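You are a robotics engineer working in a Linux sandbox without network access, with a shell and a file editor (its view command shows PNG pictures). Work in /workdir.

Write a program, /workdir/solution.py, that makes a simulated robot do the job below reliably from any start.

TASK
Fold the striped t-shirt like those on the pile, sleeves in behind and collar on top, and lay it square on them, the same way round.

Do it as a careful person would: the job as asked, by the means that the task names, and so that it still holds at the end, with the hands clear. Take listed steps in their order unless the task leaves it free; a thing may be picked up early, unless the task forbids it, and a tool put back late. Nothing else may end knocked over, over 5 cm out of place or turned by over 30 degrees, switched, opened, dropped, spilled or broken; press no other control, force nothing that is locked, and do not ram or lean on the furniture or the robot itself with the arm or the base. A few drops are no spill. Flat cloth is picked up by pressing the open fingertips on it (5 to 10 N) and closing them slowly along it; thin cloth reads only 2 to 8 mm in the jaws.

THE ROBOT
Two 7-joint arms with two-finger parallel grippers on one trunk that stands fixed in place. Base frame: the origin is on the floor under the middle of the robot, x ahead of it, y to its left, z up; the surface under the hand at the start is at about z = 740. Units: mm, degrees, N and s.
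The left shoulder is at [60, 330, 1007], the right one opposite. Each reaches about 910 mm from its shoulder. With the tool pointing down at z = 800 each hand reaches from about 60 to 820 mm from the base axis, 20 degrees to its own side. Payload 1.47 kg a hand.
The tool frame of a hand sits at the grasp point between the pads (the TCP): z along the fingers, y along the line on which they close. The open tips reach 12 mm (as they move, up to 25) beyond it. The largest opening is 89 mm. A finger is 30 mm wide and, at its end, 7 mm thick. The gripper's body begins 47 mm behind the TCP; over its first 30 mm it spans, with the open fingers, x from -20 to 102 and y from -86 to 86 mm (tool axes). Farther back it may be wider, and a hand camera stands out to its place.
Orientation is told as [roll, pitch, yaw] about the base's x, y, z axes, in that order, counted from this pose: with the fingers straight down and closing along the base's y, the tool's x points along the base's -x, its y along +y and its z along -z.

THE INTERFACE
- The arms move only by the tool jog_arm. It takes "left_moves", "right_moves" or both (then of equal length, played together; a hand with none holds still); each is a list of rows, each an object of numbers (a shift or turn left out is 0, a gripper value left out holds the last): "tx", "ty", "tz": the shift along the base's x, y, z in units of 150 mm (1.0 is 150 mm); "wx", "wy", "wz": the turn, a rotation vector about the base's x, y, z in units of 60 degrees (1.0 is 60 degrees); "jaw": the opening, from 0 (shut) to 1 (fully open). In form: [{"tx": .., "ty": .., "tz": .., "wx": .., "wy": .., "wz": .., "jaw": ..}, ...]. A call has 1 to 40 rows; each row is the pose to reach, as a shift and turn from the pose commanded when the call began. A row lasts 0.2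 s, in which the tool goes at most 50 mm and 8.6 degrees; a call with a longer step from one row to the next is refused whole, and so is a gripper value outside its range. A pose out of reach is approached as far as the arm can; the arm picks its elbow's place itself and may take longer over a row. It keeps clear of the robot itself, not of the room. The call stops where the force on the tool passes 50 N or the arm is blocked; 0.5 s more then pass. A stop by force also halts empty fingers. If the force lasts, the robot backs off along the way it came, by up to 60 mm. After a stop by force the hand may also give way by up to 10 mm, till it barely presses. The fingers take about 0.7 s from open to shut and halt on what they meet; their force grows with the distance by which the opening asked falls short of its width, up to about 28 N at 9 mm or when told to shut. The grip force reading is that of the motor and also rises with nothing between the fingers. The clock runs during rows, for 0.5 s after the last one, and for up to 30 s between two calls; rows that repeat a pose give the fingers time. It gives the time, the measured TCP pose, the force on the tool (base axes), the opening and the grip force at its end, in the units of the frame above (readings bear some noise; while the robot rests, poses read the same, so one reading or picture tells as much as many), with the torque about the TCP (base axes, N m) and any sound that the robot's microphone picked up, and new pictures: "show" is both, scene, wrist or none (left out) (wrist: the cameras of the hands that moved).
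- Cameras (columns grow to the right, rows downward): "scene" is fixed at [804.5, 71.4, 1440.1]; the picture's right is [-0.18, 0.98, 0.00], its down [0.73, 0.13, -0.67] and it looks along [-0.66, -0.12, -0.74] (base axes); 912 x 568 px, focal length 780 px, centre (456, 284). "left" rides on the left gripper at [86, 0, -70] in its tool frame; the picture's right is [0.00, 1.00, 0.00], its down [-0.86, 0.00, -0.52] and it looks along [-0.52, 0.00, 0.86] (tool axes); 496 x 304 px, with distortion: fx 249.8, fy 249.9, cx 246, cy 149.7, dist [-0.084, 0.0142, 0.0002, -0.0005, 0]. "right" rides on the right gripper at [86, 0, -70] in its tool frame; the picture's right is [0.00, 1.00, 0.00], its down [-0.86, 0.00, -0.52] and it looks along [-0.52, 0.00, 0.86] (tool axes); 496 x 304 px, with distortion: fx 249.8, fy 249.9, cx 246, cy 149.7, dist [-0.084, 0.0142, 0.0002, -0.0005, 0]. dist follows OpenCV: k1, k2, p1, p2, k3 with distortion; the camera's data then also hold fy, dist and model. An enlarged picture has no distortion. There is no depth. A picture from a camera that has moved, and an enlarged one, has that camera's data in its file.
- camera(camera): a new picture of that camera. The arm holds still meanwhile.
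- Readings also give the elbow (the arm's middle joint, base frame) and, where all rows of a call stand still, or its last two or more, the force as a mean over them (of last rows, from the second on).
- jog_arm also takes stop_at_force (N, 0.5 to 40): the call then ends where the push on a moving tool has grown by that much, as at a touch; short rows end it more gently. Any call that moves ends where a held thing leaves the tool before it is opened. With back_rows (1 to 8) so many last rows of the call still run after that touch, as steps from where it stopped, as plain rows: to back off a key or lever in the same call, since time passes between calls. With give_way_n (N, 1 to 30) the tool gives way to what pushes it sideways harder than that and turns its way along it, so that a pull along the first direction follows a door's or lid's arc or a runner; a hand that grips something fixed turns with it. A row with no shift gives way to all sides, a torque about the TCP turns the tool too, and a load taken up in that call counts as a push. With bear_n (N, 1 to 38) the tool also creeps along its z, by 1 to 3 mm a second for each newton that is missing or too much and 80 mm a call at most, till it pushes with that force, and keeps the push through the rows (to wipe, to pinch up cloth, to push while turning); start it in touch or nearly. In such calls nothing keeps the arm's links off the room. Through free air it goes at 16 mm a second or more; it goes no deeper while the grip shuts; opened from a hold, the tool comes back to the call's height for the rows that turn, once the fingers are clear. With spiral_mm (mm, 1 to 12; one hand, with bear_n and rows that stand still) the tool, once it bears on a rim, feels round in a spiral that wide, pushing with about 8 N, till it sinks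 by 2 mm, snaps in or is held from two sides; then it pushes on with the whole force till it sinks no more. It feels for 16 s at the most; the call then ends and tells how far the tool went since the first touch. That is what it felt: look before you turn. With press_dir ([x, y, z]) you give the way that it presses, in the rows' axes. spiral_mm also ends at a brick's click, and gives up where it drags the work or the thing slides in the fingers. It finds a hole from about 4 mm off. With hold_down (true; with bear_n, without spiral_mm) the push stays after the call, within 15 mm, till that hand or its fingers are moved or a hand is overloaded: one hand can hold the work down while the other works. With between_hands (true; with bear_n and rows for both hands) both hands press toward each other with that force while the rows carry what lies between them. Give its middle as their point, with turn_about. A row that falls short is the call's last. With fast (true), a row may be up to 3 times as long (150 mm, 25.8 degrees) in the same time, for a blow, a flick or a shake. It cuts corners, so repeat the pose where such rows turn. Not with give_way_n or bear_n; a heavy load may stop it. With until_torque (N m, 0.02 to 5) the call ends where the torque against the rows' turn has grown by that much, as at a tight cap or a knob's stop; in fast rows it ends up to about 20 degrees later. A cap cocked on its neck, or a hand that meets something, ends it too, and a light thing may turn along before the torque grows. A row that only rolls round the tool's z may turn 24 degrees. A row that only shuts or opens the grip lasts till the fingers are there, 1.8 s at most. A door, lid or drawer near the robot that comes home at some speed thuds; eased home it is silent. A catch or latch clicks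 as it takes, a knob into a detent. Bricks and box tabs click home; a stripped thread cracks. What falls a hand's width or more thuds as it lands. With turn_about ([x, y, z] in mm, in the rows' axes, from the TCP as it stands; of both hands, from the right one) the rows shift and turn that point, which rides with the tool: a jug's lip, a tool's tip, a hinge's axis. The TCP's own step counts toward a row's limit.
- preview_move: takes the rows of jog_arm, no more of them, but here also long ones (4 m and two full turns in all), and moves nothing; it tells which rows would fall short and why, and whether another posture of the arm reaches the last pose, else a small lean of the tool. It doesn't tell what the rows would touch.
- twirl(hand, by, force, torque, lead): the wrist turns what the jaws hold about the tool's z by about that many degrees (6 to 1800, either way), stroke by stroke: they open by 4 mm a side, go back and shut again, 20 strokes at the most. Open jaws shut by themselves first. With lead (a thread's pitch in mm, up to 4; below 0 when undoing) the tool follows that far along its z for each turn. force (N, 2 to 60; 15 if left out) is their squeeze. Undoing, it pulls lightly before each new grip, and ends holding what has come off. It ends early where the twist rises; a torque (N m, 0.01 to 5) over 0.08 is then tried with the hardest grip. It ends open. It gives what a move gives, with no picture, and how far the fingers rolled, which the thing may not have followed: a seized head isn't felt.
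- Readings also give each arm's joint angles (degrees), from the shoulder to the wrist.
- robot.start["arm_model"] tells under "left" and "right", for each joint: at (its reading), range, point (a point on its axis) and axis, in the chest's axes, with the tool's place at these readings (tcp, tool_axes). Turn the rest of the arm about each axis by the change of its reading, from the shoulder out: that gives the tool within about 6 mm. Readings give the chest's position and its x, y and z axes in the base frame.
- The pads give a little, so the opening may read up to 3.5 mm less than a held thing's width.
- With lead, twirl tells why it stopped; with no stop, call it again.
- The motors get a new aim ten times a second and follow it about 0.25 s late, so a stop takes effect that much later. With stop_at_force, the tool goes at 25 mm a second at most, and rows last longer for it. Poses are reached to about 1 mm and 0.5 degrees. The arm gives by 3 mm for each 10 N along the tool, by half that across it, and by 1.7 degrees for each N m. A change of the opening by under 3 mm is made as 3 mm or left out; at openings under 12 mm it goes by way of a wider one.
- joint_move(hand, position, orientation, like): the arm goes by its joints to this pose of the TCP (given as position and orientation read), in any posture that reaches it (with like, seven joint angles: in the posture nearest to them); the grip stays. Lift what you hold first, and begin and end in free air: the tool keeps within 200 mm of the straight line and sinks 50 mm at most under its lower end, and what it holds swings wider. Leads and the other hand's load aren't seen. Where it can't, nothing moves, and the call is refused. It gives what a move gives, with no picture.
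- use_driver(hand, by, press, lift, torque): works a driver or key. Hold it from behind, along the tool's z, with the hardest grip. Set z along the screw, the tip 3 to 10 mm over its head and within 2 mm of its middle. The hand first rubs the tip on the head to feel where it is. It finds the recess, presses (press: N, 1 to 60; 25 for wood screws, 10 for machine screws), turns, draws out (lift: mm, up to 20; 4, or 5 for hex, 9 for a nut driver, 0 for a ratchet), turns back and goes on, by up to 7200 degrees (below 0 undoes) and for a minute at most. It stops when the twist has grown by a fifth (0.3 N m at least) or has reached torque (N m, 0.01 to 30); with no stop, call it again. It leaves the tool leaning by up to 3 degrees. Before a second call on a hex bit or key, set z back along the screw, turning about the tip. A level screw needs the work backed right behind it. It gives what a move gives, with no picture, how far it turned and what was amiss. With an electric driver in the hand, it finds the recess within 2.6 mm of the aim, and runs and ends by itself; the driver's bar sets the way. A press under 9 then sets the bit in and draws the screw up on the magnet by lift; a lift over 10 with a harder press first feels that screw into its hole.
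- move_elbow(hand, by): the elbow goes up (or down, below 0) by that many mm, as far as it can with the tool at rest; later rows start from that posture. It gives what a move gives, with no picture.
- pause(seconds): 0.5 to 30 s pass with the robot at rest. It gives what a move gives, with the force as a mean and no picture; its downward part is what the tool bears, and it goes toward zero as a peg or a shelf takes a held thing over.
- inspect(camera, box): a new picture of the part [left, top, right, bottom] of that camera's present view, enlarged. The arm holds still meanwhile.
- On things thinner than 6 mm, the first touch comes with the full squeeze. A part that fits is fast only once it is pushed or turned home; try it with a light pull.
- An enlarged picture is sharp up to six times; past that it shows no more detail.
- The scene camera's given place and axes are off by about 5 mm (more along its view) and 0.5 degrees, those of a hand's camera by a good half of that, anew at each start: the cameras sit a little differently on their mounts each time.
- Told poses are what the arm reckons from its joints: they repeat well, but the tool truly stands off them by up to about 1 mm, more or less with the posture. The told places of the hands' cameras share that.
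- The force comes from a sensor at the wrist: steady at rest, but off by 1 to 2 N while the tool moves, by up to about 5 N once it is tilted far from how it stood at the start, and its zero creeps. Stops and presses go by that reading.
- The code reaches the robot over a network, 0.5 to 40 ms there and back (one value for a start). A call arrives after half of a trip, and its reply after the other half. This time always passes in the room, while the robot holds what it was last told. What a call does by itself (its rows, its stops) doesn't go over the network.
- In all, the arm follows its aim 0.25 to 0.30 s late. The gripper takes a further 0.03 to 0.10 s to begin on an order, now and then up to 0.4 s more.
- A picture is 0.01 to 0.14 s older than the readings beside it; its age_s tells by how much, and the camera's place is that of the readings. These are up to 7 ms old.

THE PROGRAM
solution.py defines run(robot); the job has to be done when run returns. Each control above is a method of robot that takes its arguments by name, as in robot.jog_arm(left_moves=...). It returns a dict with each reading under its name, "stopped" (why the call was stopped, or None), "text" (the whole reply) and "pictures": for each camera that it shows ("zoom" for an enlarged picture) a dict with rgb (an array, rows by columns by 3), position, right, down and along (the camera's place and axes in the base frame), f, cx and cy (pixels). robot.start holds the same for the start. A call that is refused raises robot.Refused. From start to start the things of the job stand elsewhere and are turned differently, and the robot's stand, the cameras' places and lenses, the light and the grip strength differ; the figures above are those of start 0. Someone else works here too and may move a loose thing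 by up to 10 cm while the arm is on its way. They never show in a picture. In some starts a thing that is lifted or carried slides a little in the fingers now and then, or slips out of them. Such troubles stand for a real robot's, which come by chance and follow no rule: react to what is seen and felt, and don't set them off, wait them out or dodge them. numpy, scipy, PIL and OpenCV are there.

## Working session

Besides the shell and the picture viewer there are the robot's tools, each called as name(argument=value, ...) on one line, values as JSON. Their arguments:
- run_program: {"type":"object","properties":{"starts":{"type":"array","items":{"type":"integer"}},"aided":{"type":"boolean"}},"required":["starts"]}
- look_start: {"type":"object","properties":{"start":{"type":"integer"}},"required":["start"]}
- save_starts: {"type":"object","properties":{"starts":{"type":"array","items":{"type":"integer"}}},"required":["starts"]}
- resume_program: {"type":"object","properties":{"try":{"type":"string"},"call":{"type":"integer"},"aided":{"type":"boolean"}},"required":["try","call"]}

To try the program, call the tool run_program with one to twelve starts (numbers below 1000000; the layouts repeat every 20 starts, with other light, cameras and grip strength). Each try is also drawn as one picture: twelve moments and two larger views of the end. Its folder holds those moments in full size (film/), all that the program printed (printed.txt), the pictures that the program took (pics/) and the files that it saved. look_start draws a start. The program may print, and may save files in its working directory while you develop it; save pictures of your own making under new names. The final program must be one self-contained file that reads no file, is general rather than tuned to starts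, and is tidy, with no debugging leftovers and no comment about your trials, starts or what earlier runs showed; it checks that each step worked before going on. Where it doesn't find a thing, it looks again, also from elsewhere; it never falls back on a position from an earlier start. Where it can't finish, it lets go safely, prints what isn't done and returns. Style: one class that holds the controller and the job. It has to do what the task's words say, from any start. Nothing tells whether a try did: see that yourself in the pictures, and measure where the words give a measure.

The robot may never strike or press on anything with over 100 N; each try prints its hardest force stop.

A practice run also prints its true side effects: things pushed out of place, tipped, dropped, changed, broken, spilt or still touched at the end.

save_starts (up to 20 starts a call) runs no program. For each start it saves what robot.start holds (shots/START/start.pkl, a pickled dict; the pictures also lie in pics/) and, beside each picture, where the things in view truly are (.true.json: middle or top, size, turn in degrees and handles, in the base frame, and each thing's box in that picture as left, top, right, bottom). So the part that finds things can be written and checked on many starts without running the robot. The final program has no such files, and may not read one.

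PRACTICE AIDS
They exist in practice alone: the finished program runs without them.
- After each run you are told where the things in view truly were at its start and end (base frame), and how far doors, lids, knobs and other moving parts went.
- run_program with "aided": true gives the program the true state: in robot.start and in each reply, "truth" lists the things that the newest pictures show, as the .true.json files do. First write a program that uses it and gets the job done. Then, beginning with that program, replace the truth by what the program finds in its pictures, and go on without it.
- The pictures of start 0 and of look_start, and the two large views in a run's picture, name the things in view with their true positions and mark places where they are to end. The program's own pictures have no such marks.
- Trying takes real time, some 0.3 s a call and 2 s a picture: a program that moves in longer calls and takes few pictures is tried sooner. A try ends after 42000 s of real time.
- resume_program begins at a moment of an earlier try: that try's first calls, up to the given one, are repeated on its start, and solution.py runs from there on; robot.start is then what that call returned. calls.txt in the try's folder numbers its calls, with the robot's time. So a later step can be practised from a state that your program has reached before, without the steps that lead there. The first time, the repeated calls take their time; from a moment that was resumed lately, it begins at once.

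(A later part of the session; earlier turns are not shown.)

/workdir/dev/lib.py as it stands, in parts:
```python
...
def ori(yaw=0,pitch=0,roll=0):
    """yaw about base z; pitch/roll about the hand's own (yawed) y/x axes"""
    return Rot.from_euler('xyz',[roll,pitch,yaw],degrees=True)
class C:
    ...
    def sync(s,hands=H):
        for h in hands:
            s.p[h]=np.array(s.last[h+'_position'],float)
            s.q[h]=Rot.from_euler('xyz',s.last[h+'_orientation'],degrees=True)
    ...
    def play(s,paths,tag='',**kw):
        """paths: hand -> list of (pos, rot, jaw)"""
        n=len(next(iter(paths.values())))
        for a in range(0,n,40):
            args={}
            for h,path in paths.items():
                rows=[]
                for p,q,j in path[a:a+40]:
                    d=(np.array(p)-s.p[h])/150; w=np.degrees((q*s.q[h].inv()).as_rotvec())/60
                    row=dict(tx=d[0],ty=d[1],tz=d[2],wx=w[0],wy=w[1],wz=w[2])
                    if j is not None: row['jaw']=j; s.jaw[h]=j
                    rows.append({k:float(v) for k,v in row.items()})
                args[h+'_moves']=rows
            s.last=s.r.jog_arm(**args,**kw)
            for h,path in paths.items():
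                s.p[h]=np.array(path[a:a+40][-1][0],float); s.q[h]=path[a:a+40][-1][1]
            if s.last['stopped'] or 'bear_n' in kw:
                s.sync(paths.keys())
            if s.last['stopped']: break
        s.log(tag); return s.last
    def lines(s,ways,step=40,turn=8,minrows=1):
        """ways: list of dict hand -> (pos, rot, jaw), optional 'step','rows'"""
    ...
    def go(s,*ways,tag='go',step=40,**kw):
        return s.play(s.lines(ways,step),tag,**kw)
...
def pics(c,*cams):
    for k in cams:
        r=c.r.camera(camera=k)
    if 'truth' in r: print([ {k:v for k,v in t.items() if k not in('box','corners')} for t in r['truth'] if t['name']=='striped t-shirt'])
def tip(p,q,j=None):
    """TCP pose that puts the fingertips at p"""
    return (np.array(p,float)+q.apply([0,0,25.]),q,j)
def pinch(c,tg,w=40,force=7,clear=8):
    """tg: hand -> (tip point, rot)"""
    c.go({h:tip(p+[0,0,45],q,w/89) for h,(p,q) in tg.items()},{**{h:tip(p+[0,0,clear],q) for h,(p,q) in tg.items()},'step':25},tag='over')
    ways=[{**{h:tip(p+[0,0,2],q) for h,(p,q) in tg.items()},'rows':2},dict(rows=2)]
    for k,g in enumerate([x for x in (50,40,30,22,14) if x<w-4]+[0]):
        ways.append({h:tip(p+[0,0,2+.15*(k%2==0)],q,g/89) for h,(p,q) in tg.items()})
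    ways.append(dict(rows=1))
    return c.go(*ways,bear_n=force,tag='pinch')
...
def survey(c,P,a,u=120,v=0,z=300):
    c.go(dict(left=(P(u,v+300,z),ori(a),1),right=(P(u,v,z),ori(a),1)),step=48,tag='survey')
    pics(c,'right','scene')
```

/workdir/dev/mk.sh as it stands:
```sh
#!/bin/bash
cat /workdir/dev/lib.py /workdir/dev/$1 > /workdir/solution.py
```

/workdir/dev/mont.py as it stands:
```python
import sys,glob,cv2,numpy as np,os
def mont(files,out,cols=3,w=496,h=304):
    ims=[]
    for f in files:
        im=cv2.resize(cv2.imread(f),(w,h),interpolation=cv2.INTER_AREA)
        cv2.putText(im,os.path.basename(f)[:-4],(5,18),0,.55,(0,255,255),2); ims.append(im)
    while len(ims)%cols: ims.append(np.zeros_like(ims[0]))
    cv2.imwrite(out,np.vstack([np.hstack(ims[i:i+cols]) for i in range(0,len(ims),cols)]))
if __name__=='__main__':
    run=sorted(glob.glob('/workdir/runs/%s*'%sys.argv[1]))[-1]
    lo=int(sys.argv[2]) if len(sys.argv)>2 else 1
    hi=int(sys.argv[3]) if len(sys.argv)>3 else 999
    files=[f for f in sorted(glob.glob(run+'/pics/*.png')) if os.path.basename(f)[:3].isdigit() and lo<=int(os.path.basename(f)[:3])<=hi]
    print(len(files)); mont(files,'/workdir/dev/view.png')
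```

View /workdir/dev/view.png

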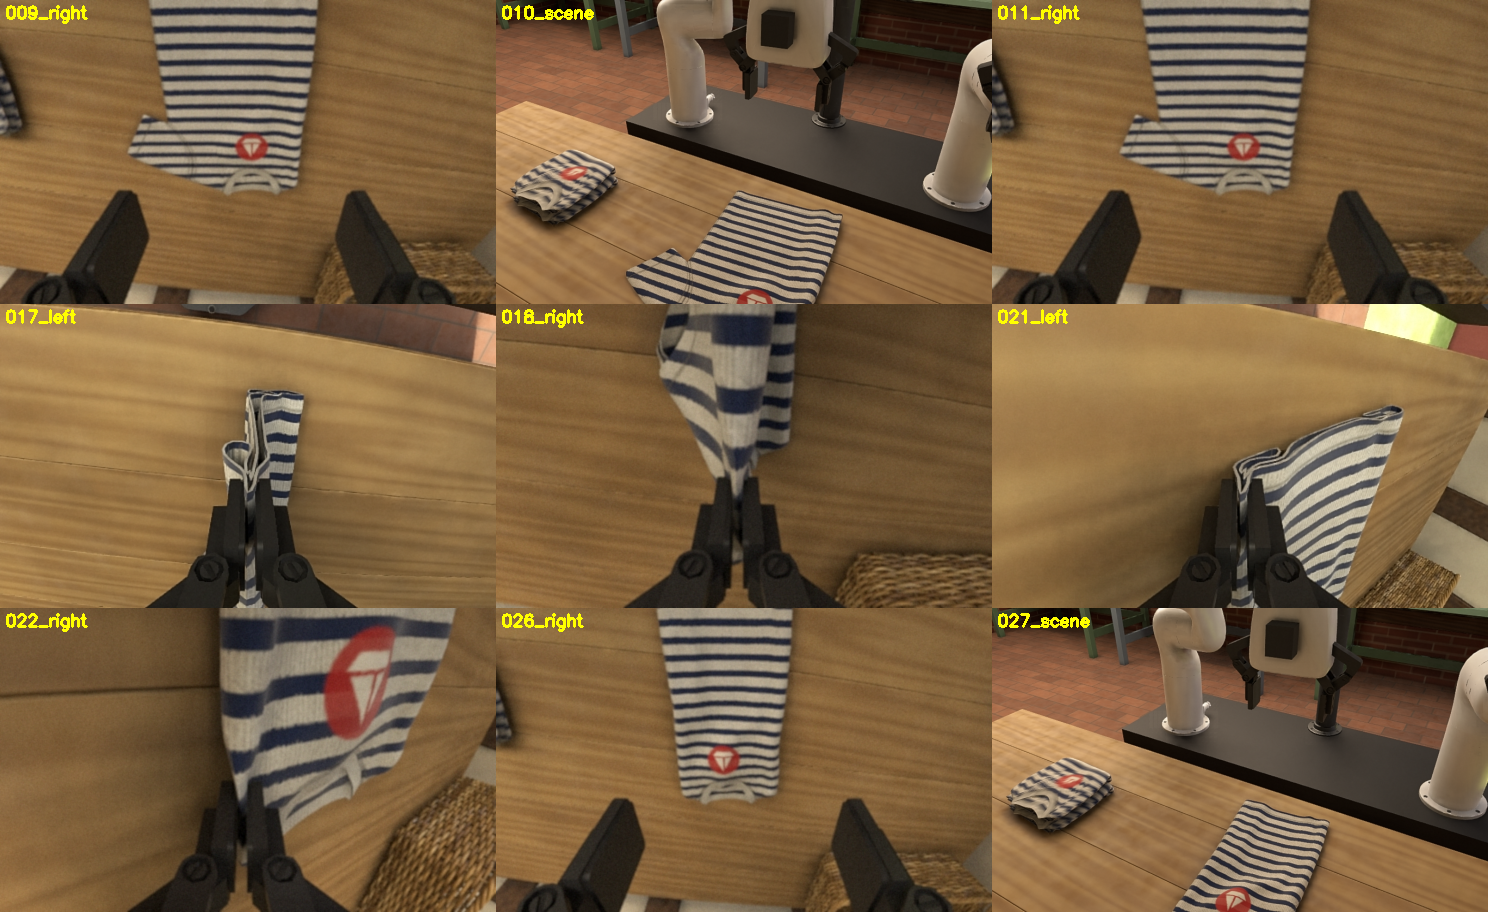

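```bash
cd /workdir && cat > dev/rect.py <<'E'
import json,sys,glob,cv2,numpy as np,os
def load(f):
    c=json.load(open(f[:-4]+'.json')); c['rgb']=cv2.imread(f)[:,:,::-1]; return c
def project(c,P):
    d=P-np.array(c['position']); z=d@np.array(c['along']); z=np.where(z>1,z,np.nan)
    x=d@np.array(c['right'])/z; y=d@np.array(c['down'])/z
    if 'dist' in c:
        k1,k2,p1,p2,k3=c['dist']; r=x*x+y*y; g=1+k1*r+k2*r*r+k3*r**3
        x,y=x*g+2*p1*x*y+p2*(r+2*x*x),y*g+p1*(r+2*y*y)+2*p2*x*y
    return c['cx']+c['f']*x,c['cy']+c.get('fy',c['f'])*y
def top(c,z,x0,x1,y0,y1,s=1.5,grid=True):
    X,Y=np.meshgrid(np.arange(x1,x0,-1/s),np.arange(y1,y0,-1/s),indexing='ij')
    u,v=project(c,np.stack([X,Y,np.full_like(X,z)],-1))
    im=cv2.remap(np.ascontiguousarray(c['rgb'][:,:,::-1]),np.nan_to_num(u,nan=-9).astype('f4'),np.nan_to_num(v,nan=-9).astype('f4'),cv2.INTER_CUBIC)
    if grid:
        for x in range(int(x0//50+1)*50,int(x1),50):
            r=int((x1-x)*s); cv2.putText(im,str(x),(0,r),0,.4,(0,255,255),1); im[r,::4]=(0,255,0)
        for y in range(int(y0//50+1)*50,int(y1),50):
            k=int((y1-y)*s); cv2.putText(im,str(y),(k,10),0,.4,(0,255,255),1); im[::4,k]=(0,255,0)
    return im
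if __name__=='__main__':
    run=sorted(glob.glob('/workdir/runs/%s*'%sys.argv[1]))[-1]
    z,x0,x1,y0,y1=map(float,sys.argv[2:7])
    ims=[top(load(glob.glob(run+'/pics/%03d_*.png'%int(n))[0]),z,x0,x1,y0,y1) for n in sys.argv[7:]]
    cv2.imwrite('/workdir/dev/view.png',np.hstack(ims))
E
python3 dev/rect.py 005 746 220 660 -120 230 9 26 27
```

```text
(no output)
```

View /workdir/dev/view.png

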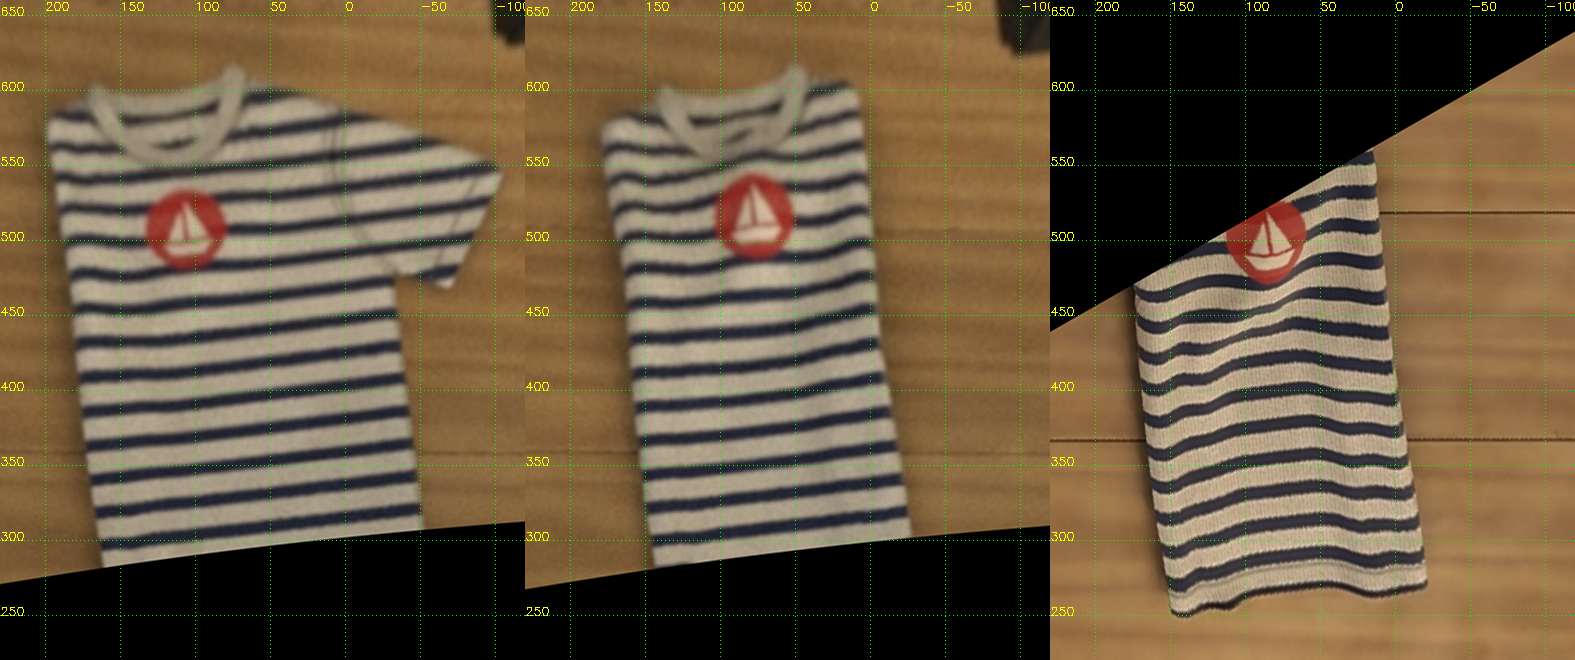

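```bash
cd /workdir && cat runs/005*/calls.txt | tr '\n' ';' && cat >> dev/lib.py <<'E'
def frame(x,y,deg):
    a=np.radians(deg); U=np.array([np.cos(a),np.sin(a),0]); V=np.array([-np.sin(a),np.cos(a),0]); O=np.array([x,y,740.])
    return (lambda u,v,z=0: O+u*U+v*V+[0,0,z]),deg
def tr(c,cam='left'):
    r=c.r.camera(camera=cam)
    for t in r['truth']:
        if t['name']=='striped t-shirt': print('   TRUE',t['own_corners'],'neck',t['neck'],'top',t['top_z'],'open',t['lies_open'])
E
cat > dev/e4.py <<'E'
def run(robot):
    c=C(robot)
    P0,a=frame(270,30.5,7.3)
    P=lambda u,v,z=0:P0(u,v+50.4,z)
    sg=-1; hs=('right','left'); us=(298,22); vf=84; extra=8; tilt=35
    def W(s,z,t=0,j=None,**k):
        return {**{h:tip(P(u,sg*(vf-149+s),z),ori(a,0,-sg*t),j) for h,u in zip(hs,us)},**k}
    c.go(W(146,15),W(120,60,-15),W(85,110,-28),step=25,tag='up'); tr(c,'right')
    c.go(W(60,142,-28),step=25,tag='up'); tr(c,'right')
    c.go(W(25,145,8),step=20,tag='in'); tr(c,'right'); tr(c,'left')
    c.go(W(42,115,15),step=20,tag='dn'); tr(c,'right')
    c.go(W(124+extra,32,tilt),W(149+extra,12,tilt),step=20,tag='down'); tr(c,'left')
    c.go(W(149+extra,16,tilt,18/89),W(151+extra,16,tilt),W(179+extra,25,tilt),W(199+extra,80,tilt),step=20,tag='off')
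    survey(c,P,a,u=60)
E
dev/mk.sh e4.py
```

```text
1 3.1 s jog_arm;2 11.1 s jog_arm;3 13.2 s jog_arm;4 18.2 s jog_arm;5 20.9 s jog_arm;6 22.9 s jog_arm;7 22.9 s camera;8 22.9 s camera;9 23.0 s camera;10 25.5 s jog_arm;11 27.6 s jog_arm;12 35.6 s jog_arm;13 38.5 s jog_arm;14 38.5 s camera;15 38.5 s camera;16 41.3 s jog_arm;17 41.3 s camera;18 41.3 s camera;19 43.2 s jog_arm;20 46.3 s jog_arm;21 46.3 s camera;22 46.3 s camera;
```

resume_program(try="005_start18", call=12, aided=true)

```text
start 18: the program ran to its end; ended at 52 s after 15 calls; force stops 1, the hardest at 62 N; side effects: none; picture: runs/006_start18/film.png
truly, at the start (base frame, mm): striped t-shirt middle [450.0, 54.0, 742.0], its own corners (two of the hem, then the upper outer ends) [[253.0, 164.0, 742.0], [287.0, -103.0, 744.0], [564.0, -143.0, 743.0], [511.0, 272.0, 743.0]], the middle of its top edge [610.0, 74.0, 742.0], 100% lying open; folded striped t-shirt middle [444.0, -358.0, 770.0], turned -93.0 degrees; folded striped t-shirt middle [452.0, -358.0, 750.0], turned -95.0 degrees
truly, at the end (base frame, mm): striped t-shirt middle [446.0, 77.0, 747.0], its own corners (two of the hem, then the upper outer ends) [[261.0, 102.0, 742.0], [276.0, 16.0, 742.0], [520.0, 70.0, 746.0], [534.0, 69.0, 741.0]], the middle of its top edge [600.0, 95.0, 742.0], 59% lying open
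559.5, 95.0, 851.4] [-23.7, 0.2, 7.3] F [0.0, 0.4, -0.8] gap 4.5 5.7
   TRUE [[258.0, 114.0, 742.0], [268.0, 52.0, 823.0], [531.0, 34.0, 741.0], [535.0, 71.0, 741.0]] neck [600.0, 108.0, 762.0] top 862.0 open 0.42
up         t=40.0 real=197 stop=None
      l [283.9, 89.8, 884.6] [-27.7, 0.0, 7.0] F [0.5, 0.0, -0.6] gap 3.9 28.4
      r [559.1, 94.2, 852.8] [-23.8, 0.3, 7.2] F [-0.3, -0.2, -0.9] gap 4.5 5.2
   TRUE [[257.0, 114.0, 742.0], [267.0, 65.0, 839.0], [522.0, 40.0, 743.0], [533.0, 71.0, 741.0]] neck [596.0, 104.0, 761.0] top 878.0 open 0.38
in         t=42.4 real=262 stop=None
      l [281.5, 109.4, 890.5] [8.0, 0.1, 7.4] F [0.2, 0.2, -0.4] gap 3.9 28.1
      r [555.9, 116.0, 859.4] [12.0, 0.0, 7.6] F [-0.1, -0.4, 0.4] gap 4.5 5.9
   TRUE [[255.0, 114.0, 742.0], [262.0, 104.0, 838.0], [519.0, 83.0, 746.0], [532.0, 70.0, 741.0]] neck [593.0, 117.0, 766.0] top 882.0 open 0.28
   TRUE [[255.0, 114.0, 742.0], [262.0, 104.0, 838.0], [519.0, 83.0, 746.0], [532.0, 70.0, 741.0]] neck [593.0, 117.0, 766.0] top 882.0 open 0.28
dn         t=43.5 real=288 stop=None
      l [283.8, 88.7, 859.4] [15.3, 0.1, 7.3] F [0.0, 0.1, -0.5] gap 3.9 27.8
      r [558.9, 94.6, 828.7] [19.4, -0.2, 7.5] F [-0.1, -0.1, 0.5] gap 4.5 5.6
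   TRUE [[255.0, 114.0, 742.0], [264.0, 91.0, 806.0], [520.0, 73.0, 746.0], [533.0, 70.0, 741.0]] neck [592.0, 101.0, 750.0] top 851.0 open 0.32
down       t=45.9 real=351 stop=stopped in row 9 (right hand): the force on the tool passed its limit at 62 N (the readings are from after the stop); the commanded pose is now the measured one
      l [299.0, -22.9, 765.5] [36.4, 0.0, 7.9] F [-0.5, -0.6, 3.6] gap 3.9 28.1
      r [572.8, 4.9, 763.8] [43.0, -1.7, 8.6] F [-1.6, -1.6, 5.4] gap 4.5 5.3
   TRUE [[261.0, 102.0, 742.0], [276.0, 13.0, 741.0], [520.0, 70.0, 746.0], [534.0, 69.0, 741.0]] neck [600.0, 95.0, 742.0] top 763.0 open 0.58
off        t=48.9 real=382 stop=None
      l [305.3, -69.3, 839.2] [34.9, 0.1, 7.4] F [-0.3, 0.3, -0.5] gap 18.3 0.1
      r [578.5, -36.1, 838.4] [34.5, 0.0, 7.3] F [-0.1, -0.2, 1.5] gap 17.7 0.0
survey     t=52.4 real=392 stop=None
      l [285.9, 386.7, 1039.4] [-0.1, 0.1, 7.2] F [0.0, 0.0, 0.0] gap 88.8 0.1
      r [322.9, 88.4, 1038.2] [-0.5, 0.1, 7.2] F [0.0, -0.2, 0.0] gap 88.5 0.0
[{'name': 'striped t-shirt', 'centre': [446.0, 77.0, 747.0], 'top_z': 763.0, 'own_corners': [[261.0, 102.0, 742.0], [276.0, 16.0, 742.0], [520.0, 70.0, 746.0], [534.0, 69.0, 741.0]], 'lies_open': 0.59, 'neck': [600.0, 95.0, 742.0]}]
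```

```bash
cd /workdir; python3 dev/mont.py 006; grep -v '^      ' runs/006*/printed.txt | cut -c1-250
```

```text
8
up         t=37.8 real=116 stop=None
   TRUE [[258.0, 114.0, 742.0], [268.0, 52.0, 823.0], [531.0, 34.0, 741.0], [535.0, 71.0, 741.0]] neck [600.0, 108.0, 762.0] top 862.0 open 0.42
up         t=40.0 real=197 stop=None
   TRUE [[257.0, 114.0, 742.0], [267.0, 65.0, 839.0], [522.0, 40.0, 743.0], [533.0, 71.0, 741.0]] neck [596.0, 104.0, 761.0] top 878.0 open 0.38
in         t=42.4 real=262 stop=None
   TRUE [[255.0, 114.0, 742.0], [262.0, 104.0, 838.0], [519.0, 83.0, 746.0], [532.0, 70.0, 741.0]] neck [593.0, 117.0, 766.0] top 882.0 open 0.28
   TRUE [[255.0, 114.0, 742.0], [262.0, 104.0, 838.0], [519.0, 83.0, 746.0], [532.0, 70.0, 741.0]] neck [593.0, 117.0, 766.0] top 882.0 open 0.28
dn         t=43.5 real=288 stop=None
   TRUE [[255.0, 114.0, 742.0], [264.0, 91.0, 806.0], [520.0, 73.0, 746.0], [533.0, 70.0, 741.0]] neck [592.0, 101.0, 750.0] top 851.0 open 0.32
down       t=45.9 real=351 stop=stopped in row 9 (right hand): the force on the tool passed its limit at 62 N (the readings are from after the stop); the commanded pose is now the measured one
   TRUE [[261.0, 102.0, 742.0], [276.0, 13.0, 741.0], [520.0, 70.0, 746.0], [534.0, 69.0, 741.0]] neck [600.0, 95.0, 742.0] top 763.0 open 0.58
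off        t=48.9 real=382 stop=None
survey     t=52.4 real=392 stop=None
[{'name': 'striped t-shirt', 'centre': [446.0, 77.0, 747.0], 'top_z': 763.0, 'own_corners': [[261.0, 102.0, 742.0], [276.0, 16.0, 742.0], [520.0, 70.0, 746.0], [534.0, 69.0, 741.0]], 'lies_open': 0.59, 'neck': [600.0, 95.0, 742.0]}]
```

View /workdir/dev/view.png

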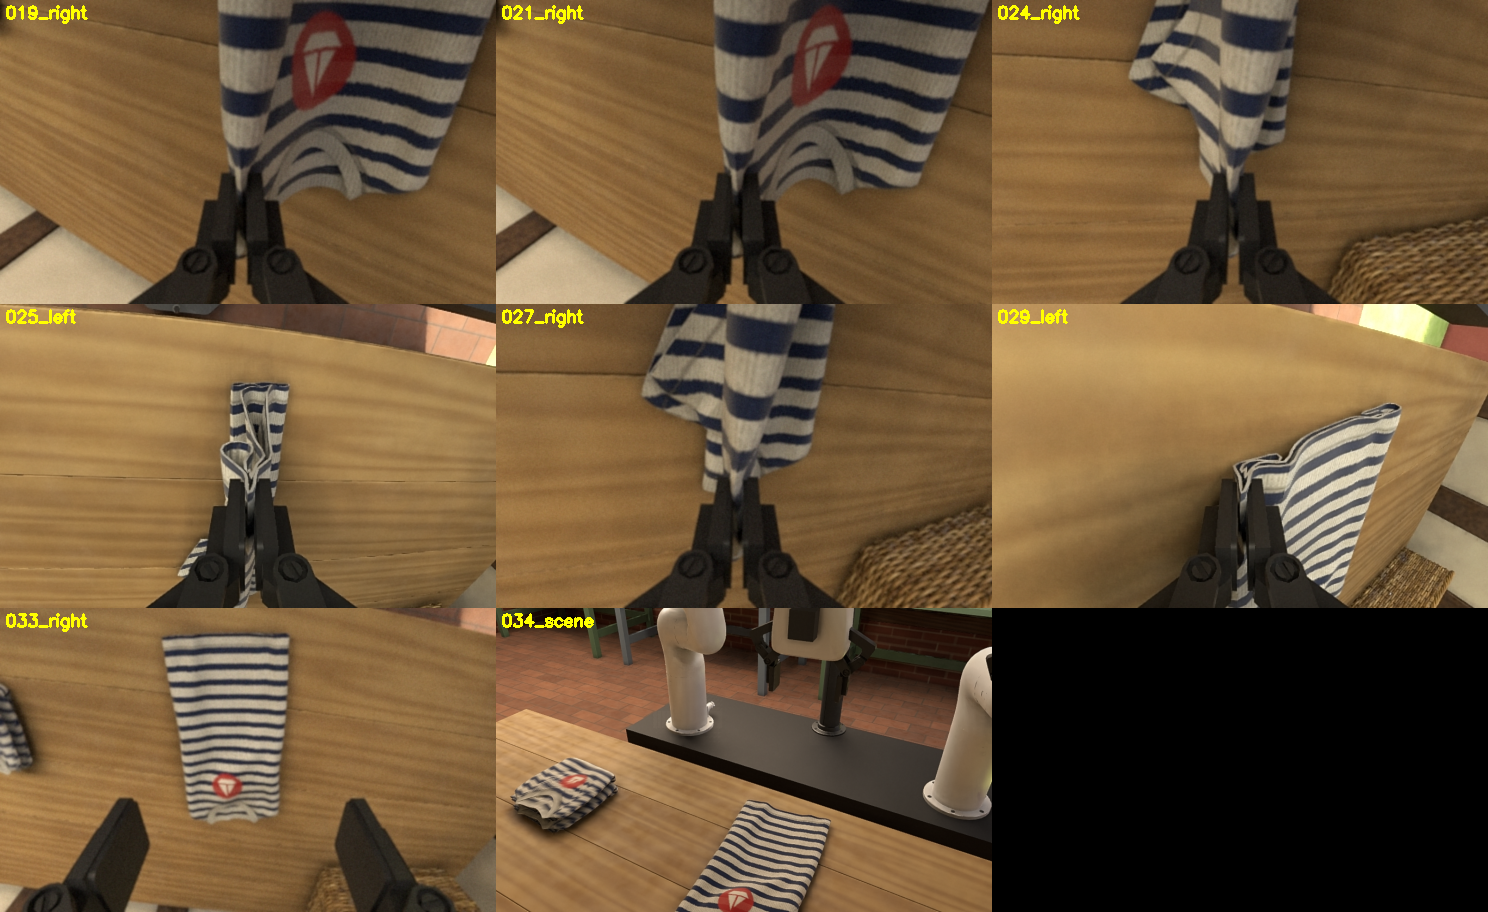

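```bash
cd /workdir && python3 - <<'E'
s=open('dev/lib.py').read()
s=s.replace("""            if s.last['stopped']: break
""","""            note=[l for l in s.last['text'].split('\\n') if not l.startswith(('t:','left_','right_','chest','left joints','right joints','pictures'))]
            if note: print('NOTE',note)
            for h in paths:
                e=np.linalg.norm(s.p[h]-s.last[h+'_position']); w=np.degrees((s.q[h].inv()*Rot.from_euler('xyz',s.last[h+'_orientation'],degrees=True)).magnitude())
                if e>7 or w>2.5:
                    print('SHORT',h,round(e,1),round(w,1)); s.sync([h]); s.last['stopped']=s.last['stopped'] or 'short'
            if s.last['stopped']: break
""")
open('dev/lib.py','w').write(s)
E
cat > dev/e4.py <<'E'
def run(robot):
    c=C(robot)
    P0,a=frame(270,30.5,7.3)
    P=lambda u,v,z=0:P0(u,v+50.4,z)
    sg=-1; hs=('right','left'); us=(298,22); vf=84; extra=8; tilt=33
    def W(s,z,t=0,j=None,**k):
        return {**{h:tip(P(u,sg*(vf-149+s),z),ori(a,0,-sg*t),j) for h,u in zip(hs,us)},**k}
    c.go(W(146,15),W(120,60),W(85,112),step=25,tag='up'); tr(c,'right')
    c.go(W(62,142),step=25,tag='up'); tr(c,'right')
    c.go(W(25,145,10),step=20,tag='in'); tr(c,'right'); tr(c,'left')
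    c.go(W(42,115,15),step=20,tag='dn'); tr(c,'right')
    c.go(W(124+extra,34,tilt),W(149+extra,13,tilt),step=20,tag='down'); tr(c,'left')
    c.go(W(149+extra,16,tilt,18/89),W(151+extra,16,tilt),W(179+extra,25,tilt),W(199+extra,80,tilt),step=20,tag='off')
    survey(c,P,a,u=60)
E
dev/mk.sh e4.py
```

```text
(no output)
```

resume_program(try="005_start18", call=12, aided=true)

```text
start 18: the program ran to its end; ended at 51 s after 15 calls; force stops 0; side effects: none; picture: runs/007_start18/film.png
truly, at the start (base frame, mm): striped t-shirt middle [450.0, 54.0, 742.0], its own corners (two of the hem, then the upper outer ends) [[253.0, 164.0, 742.0], [287.0, -103.0, 744.0], [564.0, -143.0, 743.0], [511.0, 272.0, 743.0]], the middle of its top edge [610.0, 74.0, 742.0], 100% lying open; folded striped t-shirt middle [444.0, -358.0, 770.0], turned -93.0 degrees; folded striped t-shirt middle [452.0, -358.0, 750.0], turned -95.0 degrees
truly, at the end (base frame, mm): striped t-shirt middle [447.0, 81.0, 747.0], its own corners (two of the hem, then the upper outer ends) [[260.0, 113.0, 742.0], [273.0, 17.0, 741.0], [528.0, 119.0, 747.0], [534.0, 71.0, 741.0]], the middle of its top edge [602.0, 101.0, 742.0], 60% lying open
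up         t=38.3 real=54 stop=None
      l [286.8, 65.1, 873.7] [0.2, 0.4, 7.3] F [0.2, 0.2, -0.3] gap 4.5 27.4
      r [561.1, 95.2, 872.3] [-0.1, 0.4, 7.5] F [0.2, 0.0, -0.3] gap 4.5 5.8
   TRUE [[260.0, 113.0, 742.0], [267.0, 56.0, 822.0], [538.0, 56.0, 747.0], [535.0, 71.0, 742.0]] neck [600.0, 120.0, 782.0] top 866.0 open 0.39
SHORT right 7.1 0.6
up         t=39.2 real=69 stop=short
      l [284.1, 88.5, 903.4] [0.1, 0.4, 7.4] F [0.0, 0.1, -0.3] gap 4.5 28.4
      r [558.1, 117.1, 901.3] [-0.2, 0.5, 7.5] F [0.3, 0.1, 0.1] gap 4.5 5.7
   TRUE [[260.0, 113.0, 742.0], [264.0, 78.0, 852.0], [535.0, 97.0, 770.0], [535.0, 71.0, 742.0]] neck [598.0, 135.0, 810.0] top 896.0 open 0.31
in         t=41.0 real=104 stop=None
      l [280.2, 120.1, 905.8] [10.3, 0.3, 7.4] F [0.2, -0.2, -0.3] gap 4.5 27.6
      r [554.7, 154.8, 910.0] [9.7, -0.3, 7.0] F [-0.4, 0.1, 0.5] gap 4.5 5.3
   TRUE [[260.0, 113.0, 742.0], [261.0, 114.0, 852.0], [531.0, 147.0, 777.0], [535.0, 71.0, 742.0]] neck [594.0, 170.0, 818.0] top 902.0 open 0.26
   TRUE [[260.0, 113.0, 742.0], [261.0, 114.0, 852.0], [531.0, 147.0, 777.0], [535.0, 71.0, 742.0]] neck [594.0, 170.0, 818.0] top 902.0 open 0.26
dn         t=42.1 real=131 stop=None
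      l [282.5, 101.2, 875.4] [15.3, 0.2, 7.5] F [0.1, 0.2, -0.3] gap 4.5 27.7
      r [557.0, 135.4, 879.1] [14.9, -0.3, 7.4] F [0.0, -0.3, 0.3] gap 4.5 4.8
   TRUE [[260.0, 113.0, 742.0], [263.0, 98.0, 822.0], [533.0, 132.0, 749.0], [535.0, 71.0, 742.0]] neck [598.0, 158.0, 789.0] top 871.0 open 0.3
down       t=45.2 real=194 stop=None
      l [297.6, -19.7, 770.5] [33.2, 0.3, 7.5] F [-0.2, 0.5, 0.6] gap 4.5 27.8
      r [572.6, 15.6, 774.9] [33.1, -0.1, 7.2] F [-0.5, 0.0, 1.5] gap 4.5 5.7
   TRUE [[260.0, 113.0, 742.0], [273.0, 15.0, 741.0], [528.0, 119.0, 747.0], [535.0, 71.0, 741.0]] neck [602.0, 101.0, 742.0] top 768.0 open 0.58
off        t=47.3 real=216 stop=None
      l [304.3, -69.7, 837.7] [33.2, 0.2, 7.5] F [0.2, 0.0, -0.4] gap 18.3 0.1
      r [578.8, -33.6, 841.9] [33.1, -0.2, 7.1] F [-0.3, -0.1, 1.4] gap 17.7 0.1
survey     t=51.0 real=225 stop=None
      l [284.8, 387.2, 1036.6] [0.3, 0.2, 7.4] F [-0.2, -0.3, -0.4] gap 88.8 0.1
      r [323.6, 88.8, 1039.9] [0.1, -0.3, 7.1] F [-0.2, 0.3, -0.3] gap 88.8 0.0
[{'name': 'striped t-shirt', 'centre': [447.0, 81.0, 747.0], 'top_z': 763.0, 'own_corners': [[260.0, 113.0, 742.0], [273.0, 17.0, 741.0], [528.0, 119.0, 747.0], [534.0, 71.0, 741.0]], 'lies_open': 0.6, 'neck': [602.0, 101.0, 742.0]}]
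```

```bash
cd /workdir; python3 dev/mont.py 007; grep -v '^      ' runs/007*/printed.txt | cut -c1-250
```

```text
8
up         t=38.3 real=54 stop=None
   TRUE [[260.0, 113.0, 742.0], [267.0, 56.0, 822.0], [538.0, 56.0, 747.0], [535.0, 71.0, 742.0]] neck [600.0, 120.0, 782.0] top 866.0 open 0.39
SHORT right 7.1 0.6
up         t=39.2 real=69 stop=short
   TRUE [[260.0, 113.0, 742.0], [264.0, 78.0, 852.0], [535.0, 97.0, 770.0], [535.0, 71.0, 742.0]] neck [598.0, 135.0, 810.0] top 896.0 open 0.31
in         t=41.0 real=104 stop=None
   TRUE [[260.0, 113.0, 742.0], [261.0, 114.0, 852.0], [531.0, 147.0, 777.0], [535.0, 71.0, 742.0]] neck [594.0, 170.0, 818.0] top 902.0 open 0.26
   TRUE [[260.0, 113.0, 742.0], [261.0, 114.0, 852.0], [531.0, 147.0, 777.0], [535.0, 71.0, 742.0]] neck [594.0, 170.0, 818.0] top 902.0 open 0.26
dn         t=42.1 real=131 stop=None
   TRUE [[260.0, 113.0, 742.0], [263.0, 98.0, 822.0], [533.0, 132.0, 749.0], [535.0, 71.0, 742.0]] neck [598.0, 158.0, 789.0] top 871.0 open 0.3
down       t=45.2 real=194 stop=None
   TRUE [[260.0, 113.0, 742.0], [273.0, 15.0, 741.0], [528.0, 119.0, 747.0], [535.0, 71.0, 741.0]] neck [602.0, 101.0, 742.0] top 768.0 open 0.58
off        t=47.3 real=216 stop=None
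survey     t=51.0 real=225 stop=None
[{'name': 'striped t-shirt', 'centre': [447.0, 81.0, 747.0], 'top_z': 763.0, 'own_corners': [[260.0, 113.0, 742.0], [273.0, 17.0, 741.0], [528.0, 119.0, 747.0], [534.0, 71.0, 741.0]], 'lies_open': 0.6, 'neck': [602.0, 101.0, 742.0]}]
```

View /workdir/dev/view.png

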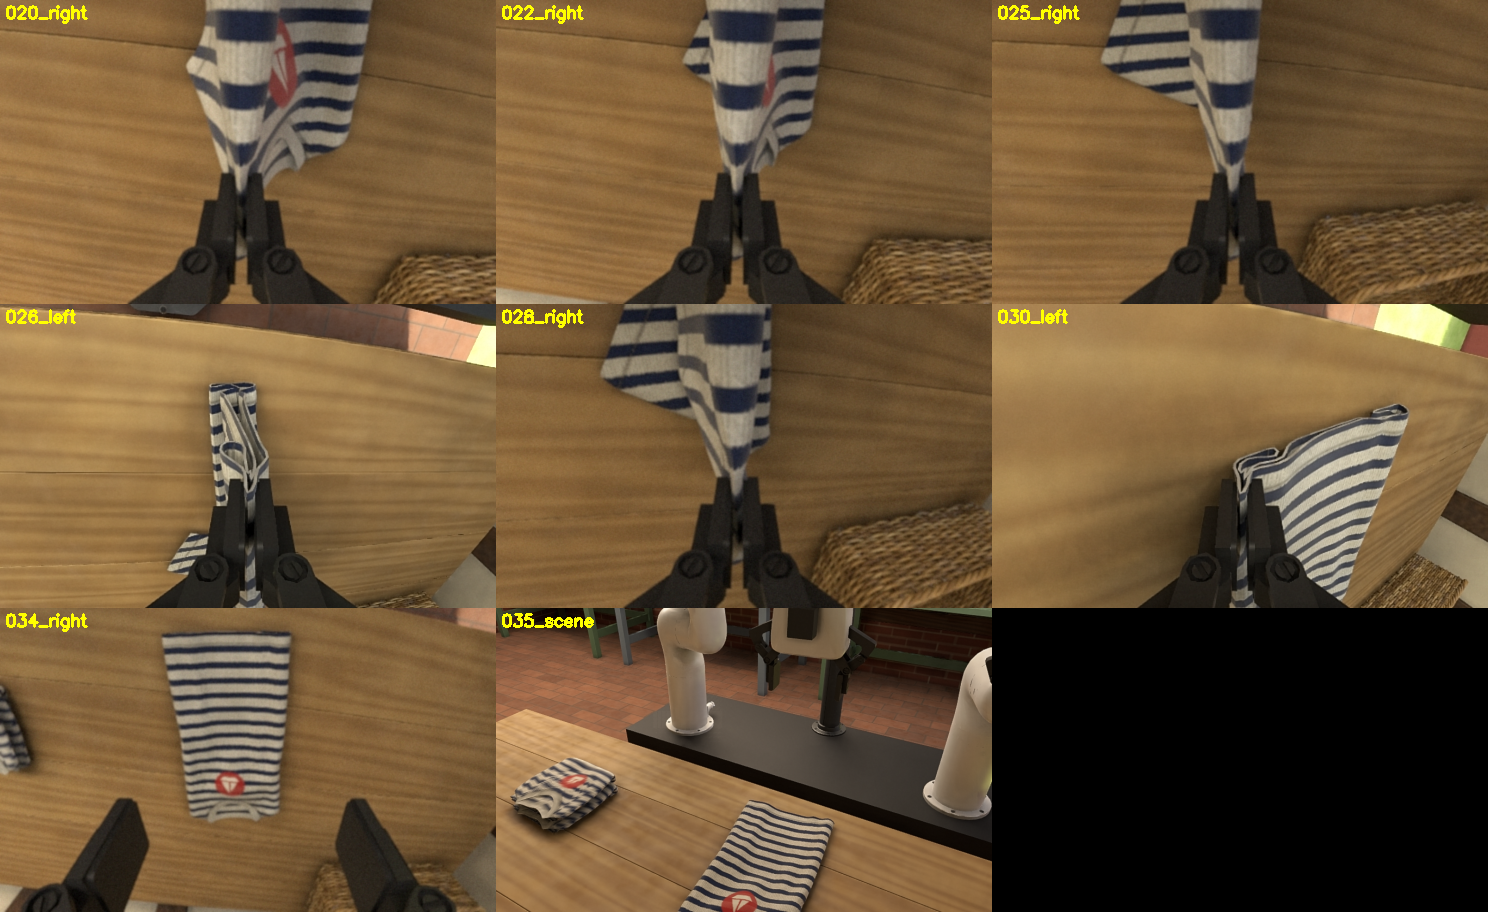

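```bash
cd /workdir && tail -4 runs/007*/calls.txt && python3 - <<'E'
s=open('dev/lib.py').read()
s=s.replace("""                    print('SHORT',h,round(e,1),round(w,1)); s.sync([h]); s.last['stopped']=s.last['stopped'] or 'short'
""","""                    print('SHORT',h,round(e,1),round(w,1)); s.last['stopped']=s.last['stopped'] or 'short'
                s.sync([h]); f=s.last[h+'_wrist_force'][2]
                if f>2.5: s.p[h][2]-=.4*f
""")
s+='''
def spin(c,yaws,tag='spin'):
    """yaws: hand -> degrees to turn about base z"""
    n=int(np.ceil(max(abs(y) for y in yaws.values())/23))
    return c.play({h:[(c.p[h],ori(y*(i+1)/n)*c.q[h],None) for i in range(n)] for h,y in yaws.items()},tag)
def preview(c,*ways):
    paths=c.lines(ways,step=1000,turn=45); args={}
    for h,path in paths.items():
        args[h+'_moves']=[dict(zip(('tx','ty','tz','wx','wy','wz'),map(float,[*((p-c.p[h])/150),*(np.degrees((q*c.q[h].inv()).as_rotvec())/60)]))) for p,q,j in path]
    r=c.r.preview_move(**args); print('PREVIEW',r['text'][:600], list(r.keys()))
'''
open('dev/lib.py','w').write(s)
E
python3 dev/rect.py 007 748 220 660 -120 230 34 35
cat > dev/e5.py <<'E'
def run(robot):
    c=C(robot)
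    P,a=frame(267,63,6.3)
    c.go(dict(left=(P(172,170,200),ori(a),.45),right=(P(172,-170,200),ori(a),.45)),step=48)
    spin(c,dict(left=270,right=-270))
    print(c.last['text'])
    S=dict(left=1,right=-1)
    Q=lambda h,t=0,lean=0: ori(a)*ori(0,-t)*ori(0,0,-S[h]*lean)*ori(-90*S[h])
    for v,lean in ((50,0),(56,0),(62,0),(50,8),(56,8)):
        print(v,lean); preview(c,{h:tip(P(172,S[h]*v,5),Q(h,0,lean)) for h in H})
E
dev/mk.sh e5.py
```

```text
24 47.3 s jog_arm
25 51.0 s jog_arm
26 51.0 s camera
27 51.0 s camera
```

View /workdir/dev/view.png

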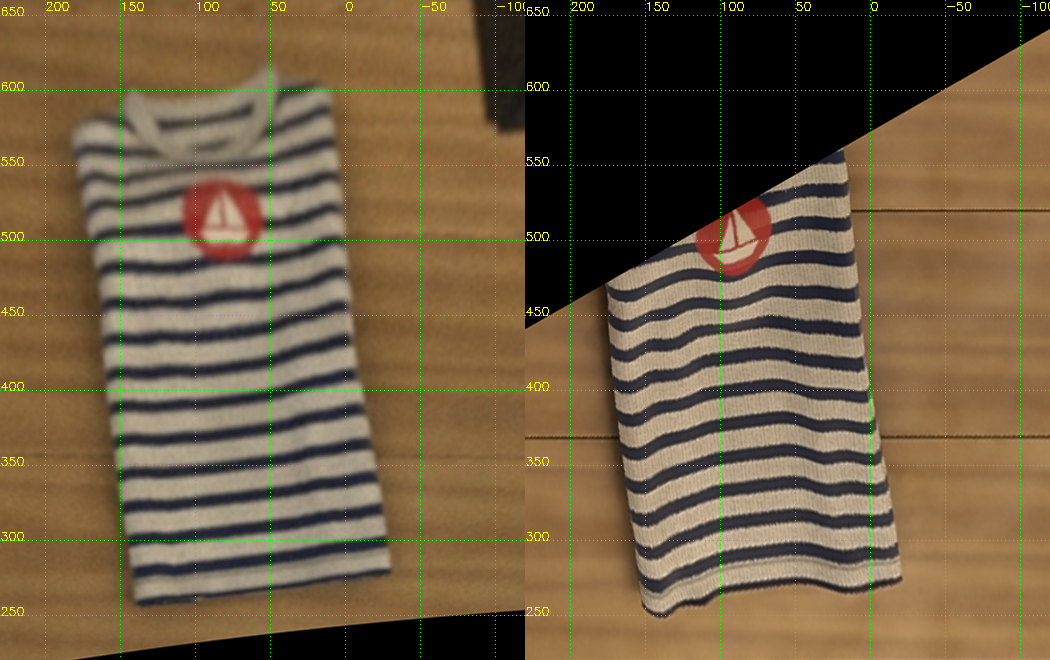

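```bash
cd /workdir && cat > dev/e5.py <<'E'
def run(robot):
    c=C(robot)
    P,a=frame(267,59,7)
    c.go(dict(left=(P(172,170,200),ori(a),.45),right=(P(172,-170,200),ori(a),.45)),step=48)
    spin(c,dict(left=270,right=-270))
    print(c.last['text'])
    S=dict(left=1,right=-1)
    Q=lambda h,t=0,lean=0: ori(a)*ori(0,-t)*ori(0,0,-S[h]*lean)*ori(-90*S[h])
    for v,lean in ((50,0),(56,0),(62,0),(50,8),(56,8)):
        print(v,lean); preview(c,{h:tip(P(172,S[h]*v,5),Q(h,0,lean)) for h in H})
    v,lean=56,5
    pinch(c,{h:(P(172,S[h]*v,0),Q(h,0,lean)) for h in H},w=50,clear=15)
    pics(c,'left','right')
    def W(u,z,t=0,j=None,dv=0,**k): return {**{h:tip(P(u,S[h]*v+dv,z),Q(h,t,lean),j) for h in H},**k}
    c.go(W(172,20),W(190,100),W(240,175,10,dv=-30),step=25,tag='up'); pics(c,'left','right','scene')
    c.go(W(235,160,15,dv=-30),W(90,45,30,dv=-30),W(55,18,30,dv=-30),step=20,tag='down'); pics(c,'left','scene')
    c.go(W(55,21,30,28/89,dv=-30),W(53,21,30,dv=-30),W(25,30,30,dv=-30),W(5,90,20,dv=-30),step=20,tag='off')
    c.go(dict(left=(P(130,80,170),Q('left'),1),right=(P(130,-140,170),Q('right'),1)),step=45); pics(c,'left','right','scene')
E
dev/mk.sh e5.py
```

```text
(no output)
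```

resume_program(try="007_start18", call=27, aided=true)

```text
start 18: the program ran to its end; ended at 78 s after 23 calls; force stops 0; side effects: none; picture: runs/008_start18/film.png
truly, at the start (base frame, mm): striped t-shirt middle [450.0, 54.0, 742.0], its own corners (two of the hem, then the upper outer ends) [[253.0, 164.0, 742.0], [287.0, -103.0, 744.0], [564.0, -143.0, 743.0], [511.0, 272.0, 743.0]], the middle of its top edge [610.0, 74.0, 742.0], 100% lying open; folded striped t-shirt middle [444.0, -358.0, 770.0], turned -93.0 degrees; folded striped t-shirt middle [452.0, -358.0, 750.0], turned -95.0 degrees
truly, at the end (base frame, mm): striped t-shirt middle [418.0, 49.0, 755.0], its own corners (two of the hem, then the upper outer ends) [[471.0, 117.0, 746.0], [487.0, 8.0, 754.0], [446.0, 58.0, 745.0], [439.0, 97.0, 747.0]], the middle of its top edge [516.0, 54.0, 742.0], 33% lying open; folded striped t-shirt middle [444.0, -358.0, 770.0], turned -93.0 degrees; folded striped t-shirt middle [452.0, -358.0, 750.0], turned -95.0 degrees
l [430.5, 137.4, 780.1] [0.1, -4.8, -83.0] F [-0.1, 0.1, -0.3] gap 50.7 0.2
      r [445.3, 21.3, 780.0] [-0.1, -4.8, 97.1] F [-0.2, -0.2, 0.2] gap 49.5 0.0
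pinch      t=68.3 real=247 stop=None
      l [432.6, 137.4, 770.0] [-0.1, -5.1, -83.5] F [-0.4, -0.3, 8.4] gap 7.2 18.6
      r [446.0, 23.5, 770.1] [-0.3, -5.3, 97.0] F [0.1, 0.4, 7.1] gap 7.5 9.9
[{'name': 'striped t-shirt', 'centre': [443.0, 82.0, 747.0], 'top_z': 767.0, 'own_corners': [[282.0, 120.0, 742.0], [295.0, 19.0, 742.0], [507.0, 118.0, 746.0], [515.0, 69.0, 741.0]], 'lies_open': 0.53, 'neck': [580.0, 100.0, 742.0]}]
up         t=70.9 real=291 stop=None
      l [495.4, 116.6, 939.1] [9.7, -5.0, -83.6] F [-0.1, 0.1, -0.5] gap 7.2 18.8
      r [511.1, -0.8, 938.8] [-9.7, -4.9, 97.7] F [0.2, 0.0, 0.3] gap 7.5 9.4
[{'name': 'striped t-shirt', 'centre': [507.0, 60.0, 852.0], 'top_z': 936.0, 'own_corners': [[481.0, 109.0, 762.0], [491.0, 12.0, 761.0], [516.0, 71.0, 818.0], [488.0, 103.0, 807.0]], 'lies_open': 0.13, 'neck': [531.0, 62.0, 770.0]}]
NOTE ['left hand out of reach, approached as far as the arm can: row 8 (row 8: joint 3, 7 at its end (1 is at the shoulder); short by 8.0 mm and 1.0 degrees)']
SHORT left 109.6 5.4
SHORT right 101.4 4.8
down       t=75.0 real=366 stop=short
      l [391.7, 103.2, 846.8] [24.7, -4.6, -85.1] F [0.3, -0.2, -0.3] gap 6.9 17.8
      r [399.4, -14.4, 841.9] [-25.3, -4.4, 99.2] F [-0.2, -0.2, 0.8] gap 7.2 9.1
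[{'name': 'striped t-shirt', 'centre': [435.0, 50.0, 777.0], 'top_z': 843.0, 'own_corners': [[471.0, 118.0, 746.0], [490.0, 9.0, 751.0], [446.0, 57.0, 745.0], [440.0, 96.0, 747.0]], 'lies_open': 0.25, 'neck': [521.0, 57.0, 742.0]}]
NOTE ['left hand out of reach, approached as far as the arm can: row 1 (row 1: joint 3, 7 at its end (1 is at the shoulder); short by 15.0 mm and 1.0 degrees)']
SHORT left 129.6 4.6
SHORT right 115.0 6.1
off        t=76.3 real=393 stop=short
      l [388.4, 102.9, 846.0] [24.7, -4.6, -85.1] F [-0.1, -0.9, -0.5] gap 6.9 17.7
      r [386.4, -15.9, 831.4] [-26.2, -4.7, 99.2] F [-0.1, 0.6, 0.6] gap 7.2 10.5
go         t=77.6 real=410 stop=None
      l [385.6, 154.1, 910.7] [-0.2, -0.3, -83.4] F [0.3, -0.1, -0.8] gap 88.8 0.0
      r [413.3, -62.8, 909.9] [-0.3, 0.2, 97.3] F [-0.3, 0.4, -0.4] gap 88.8 0.1
[{'name': 'striped t-shirt', 'centre': [418.0, 49.0, 755.0], 'top_z': 787.0, 'own_corners': [[471.0, 117.0, 746.0], [487.0, 8.0, 754.0], [446.0, 58.0, 745.0], [439.0, 97.0, 747.0]], 'lies_open': 0.33, 'neck': [516.0, 54.0, 742.0]}]
```

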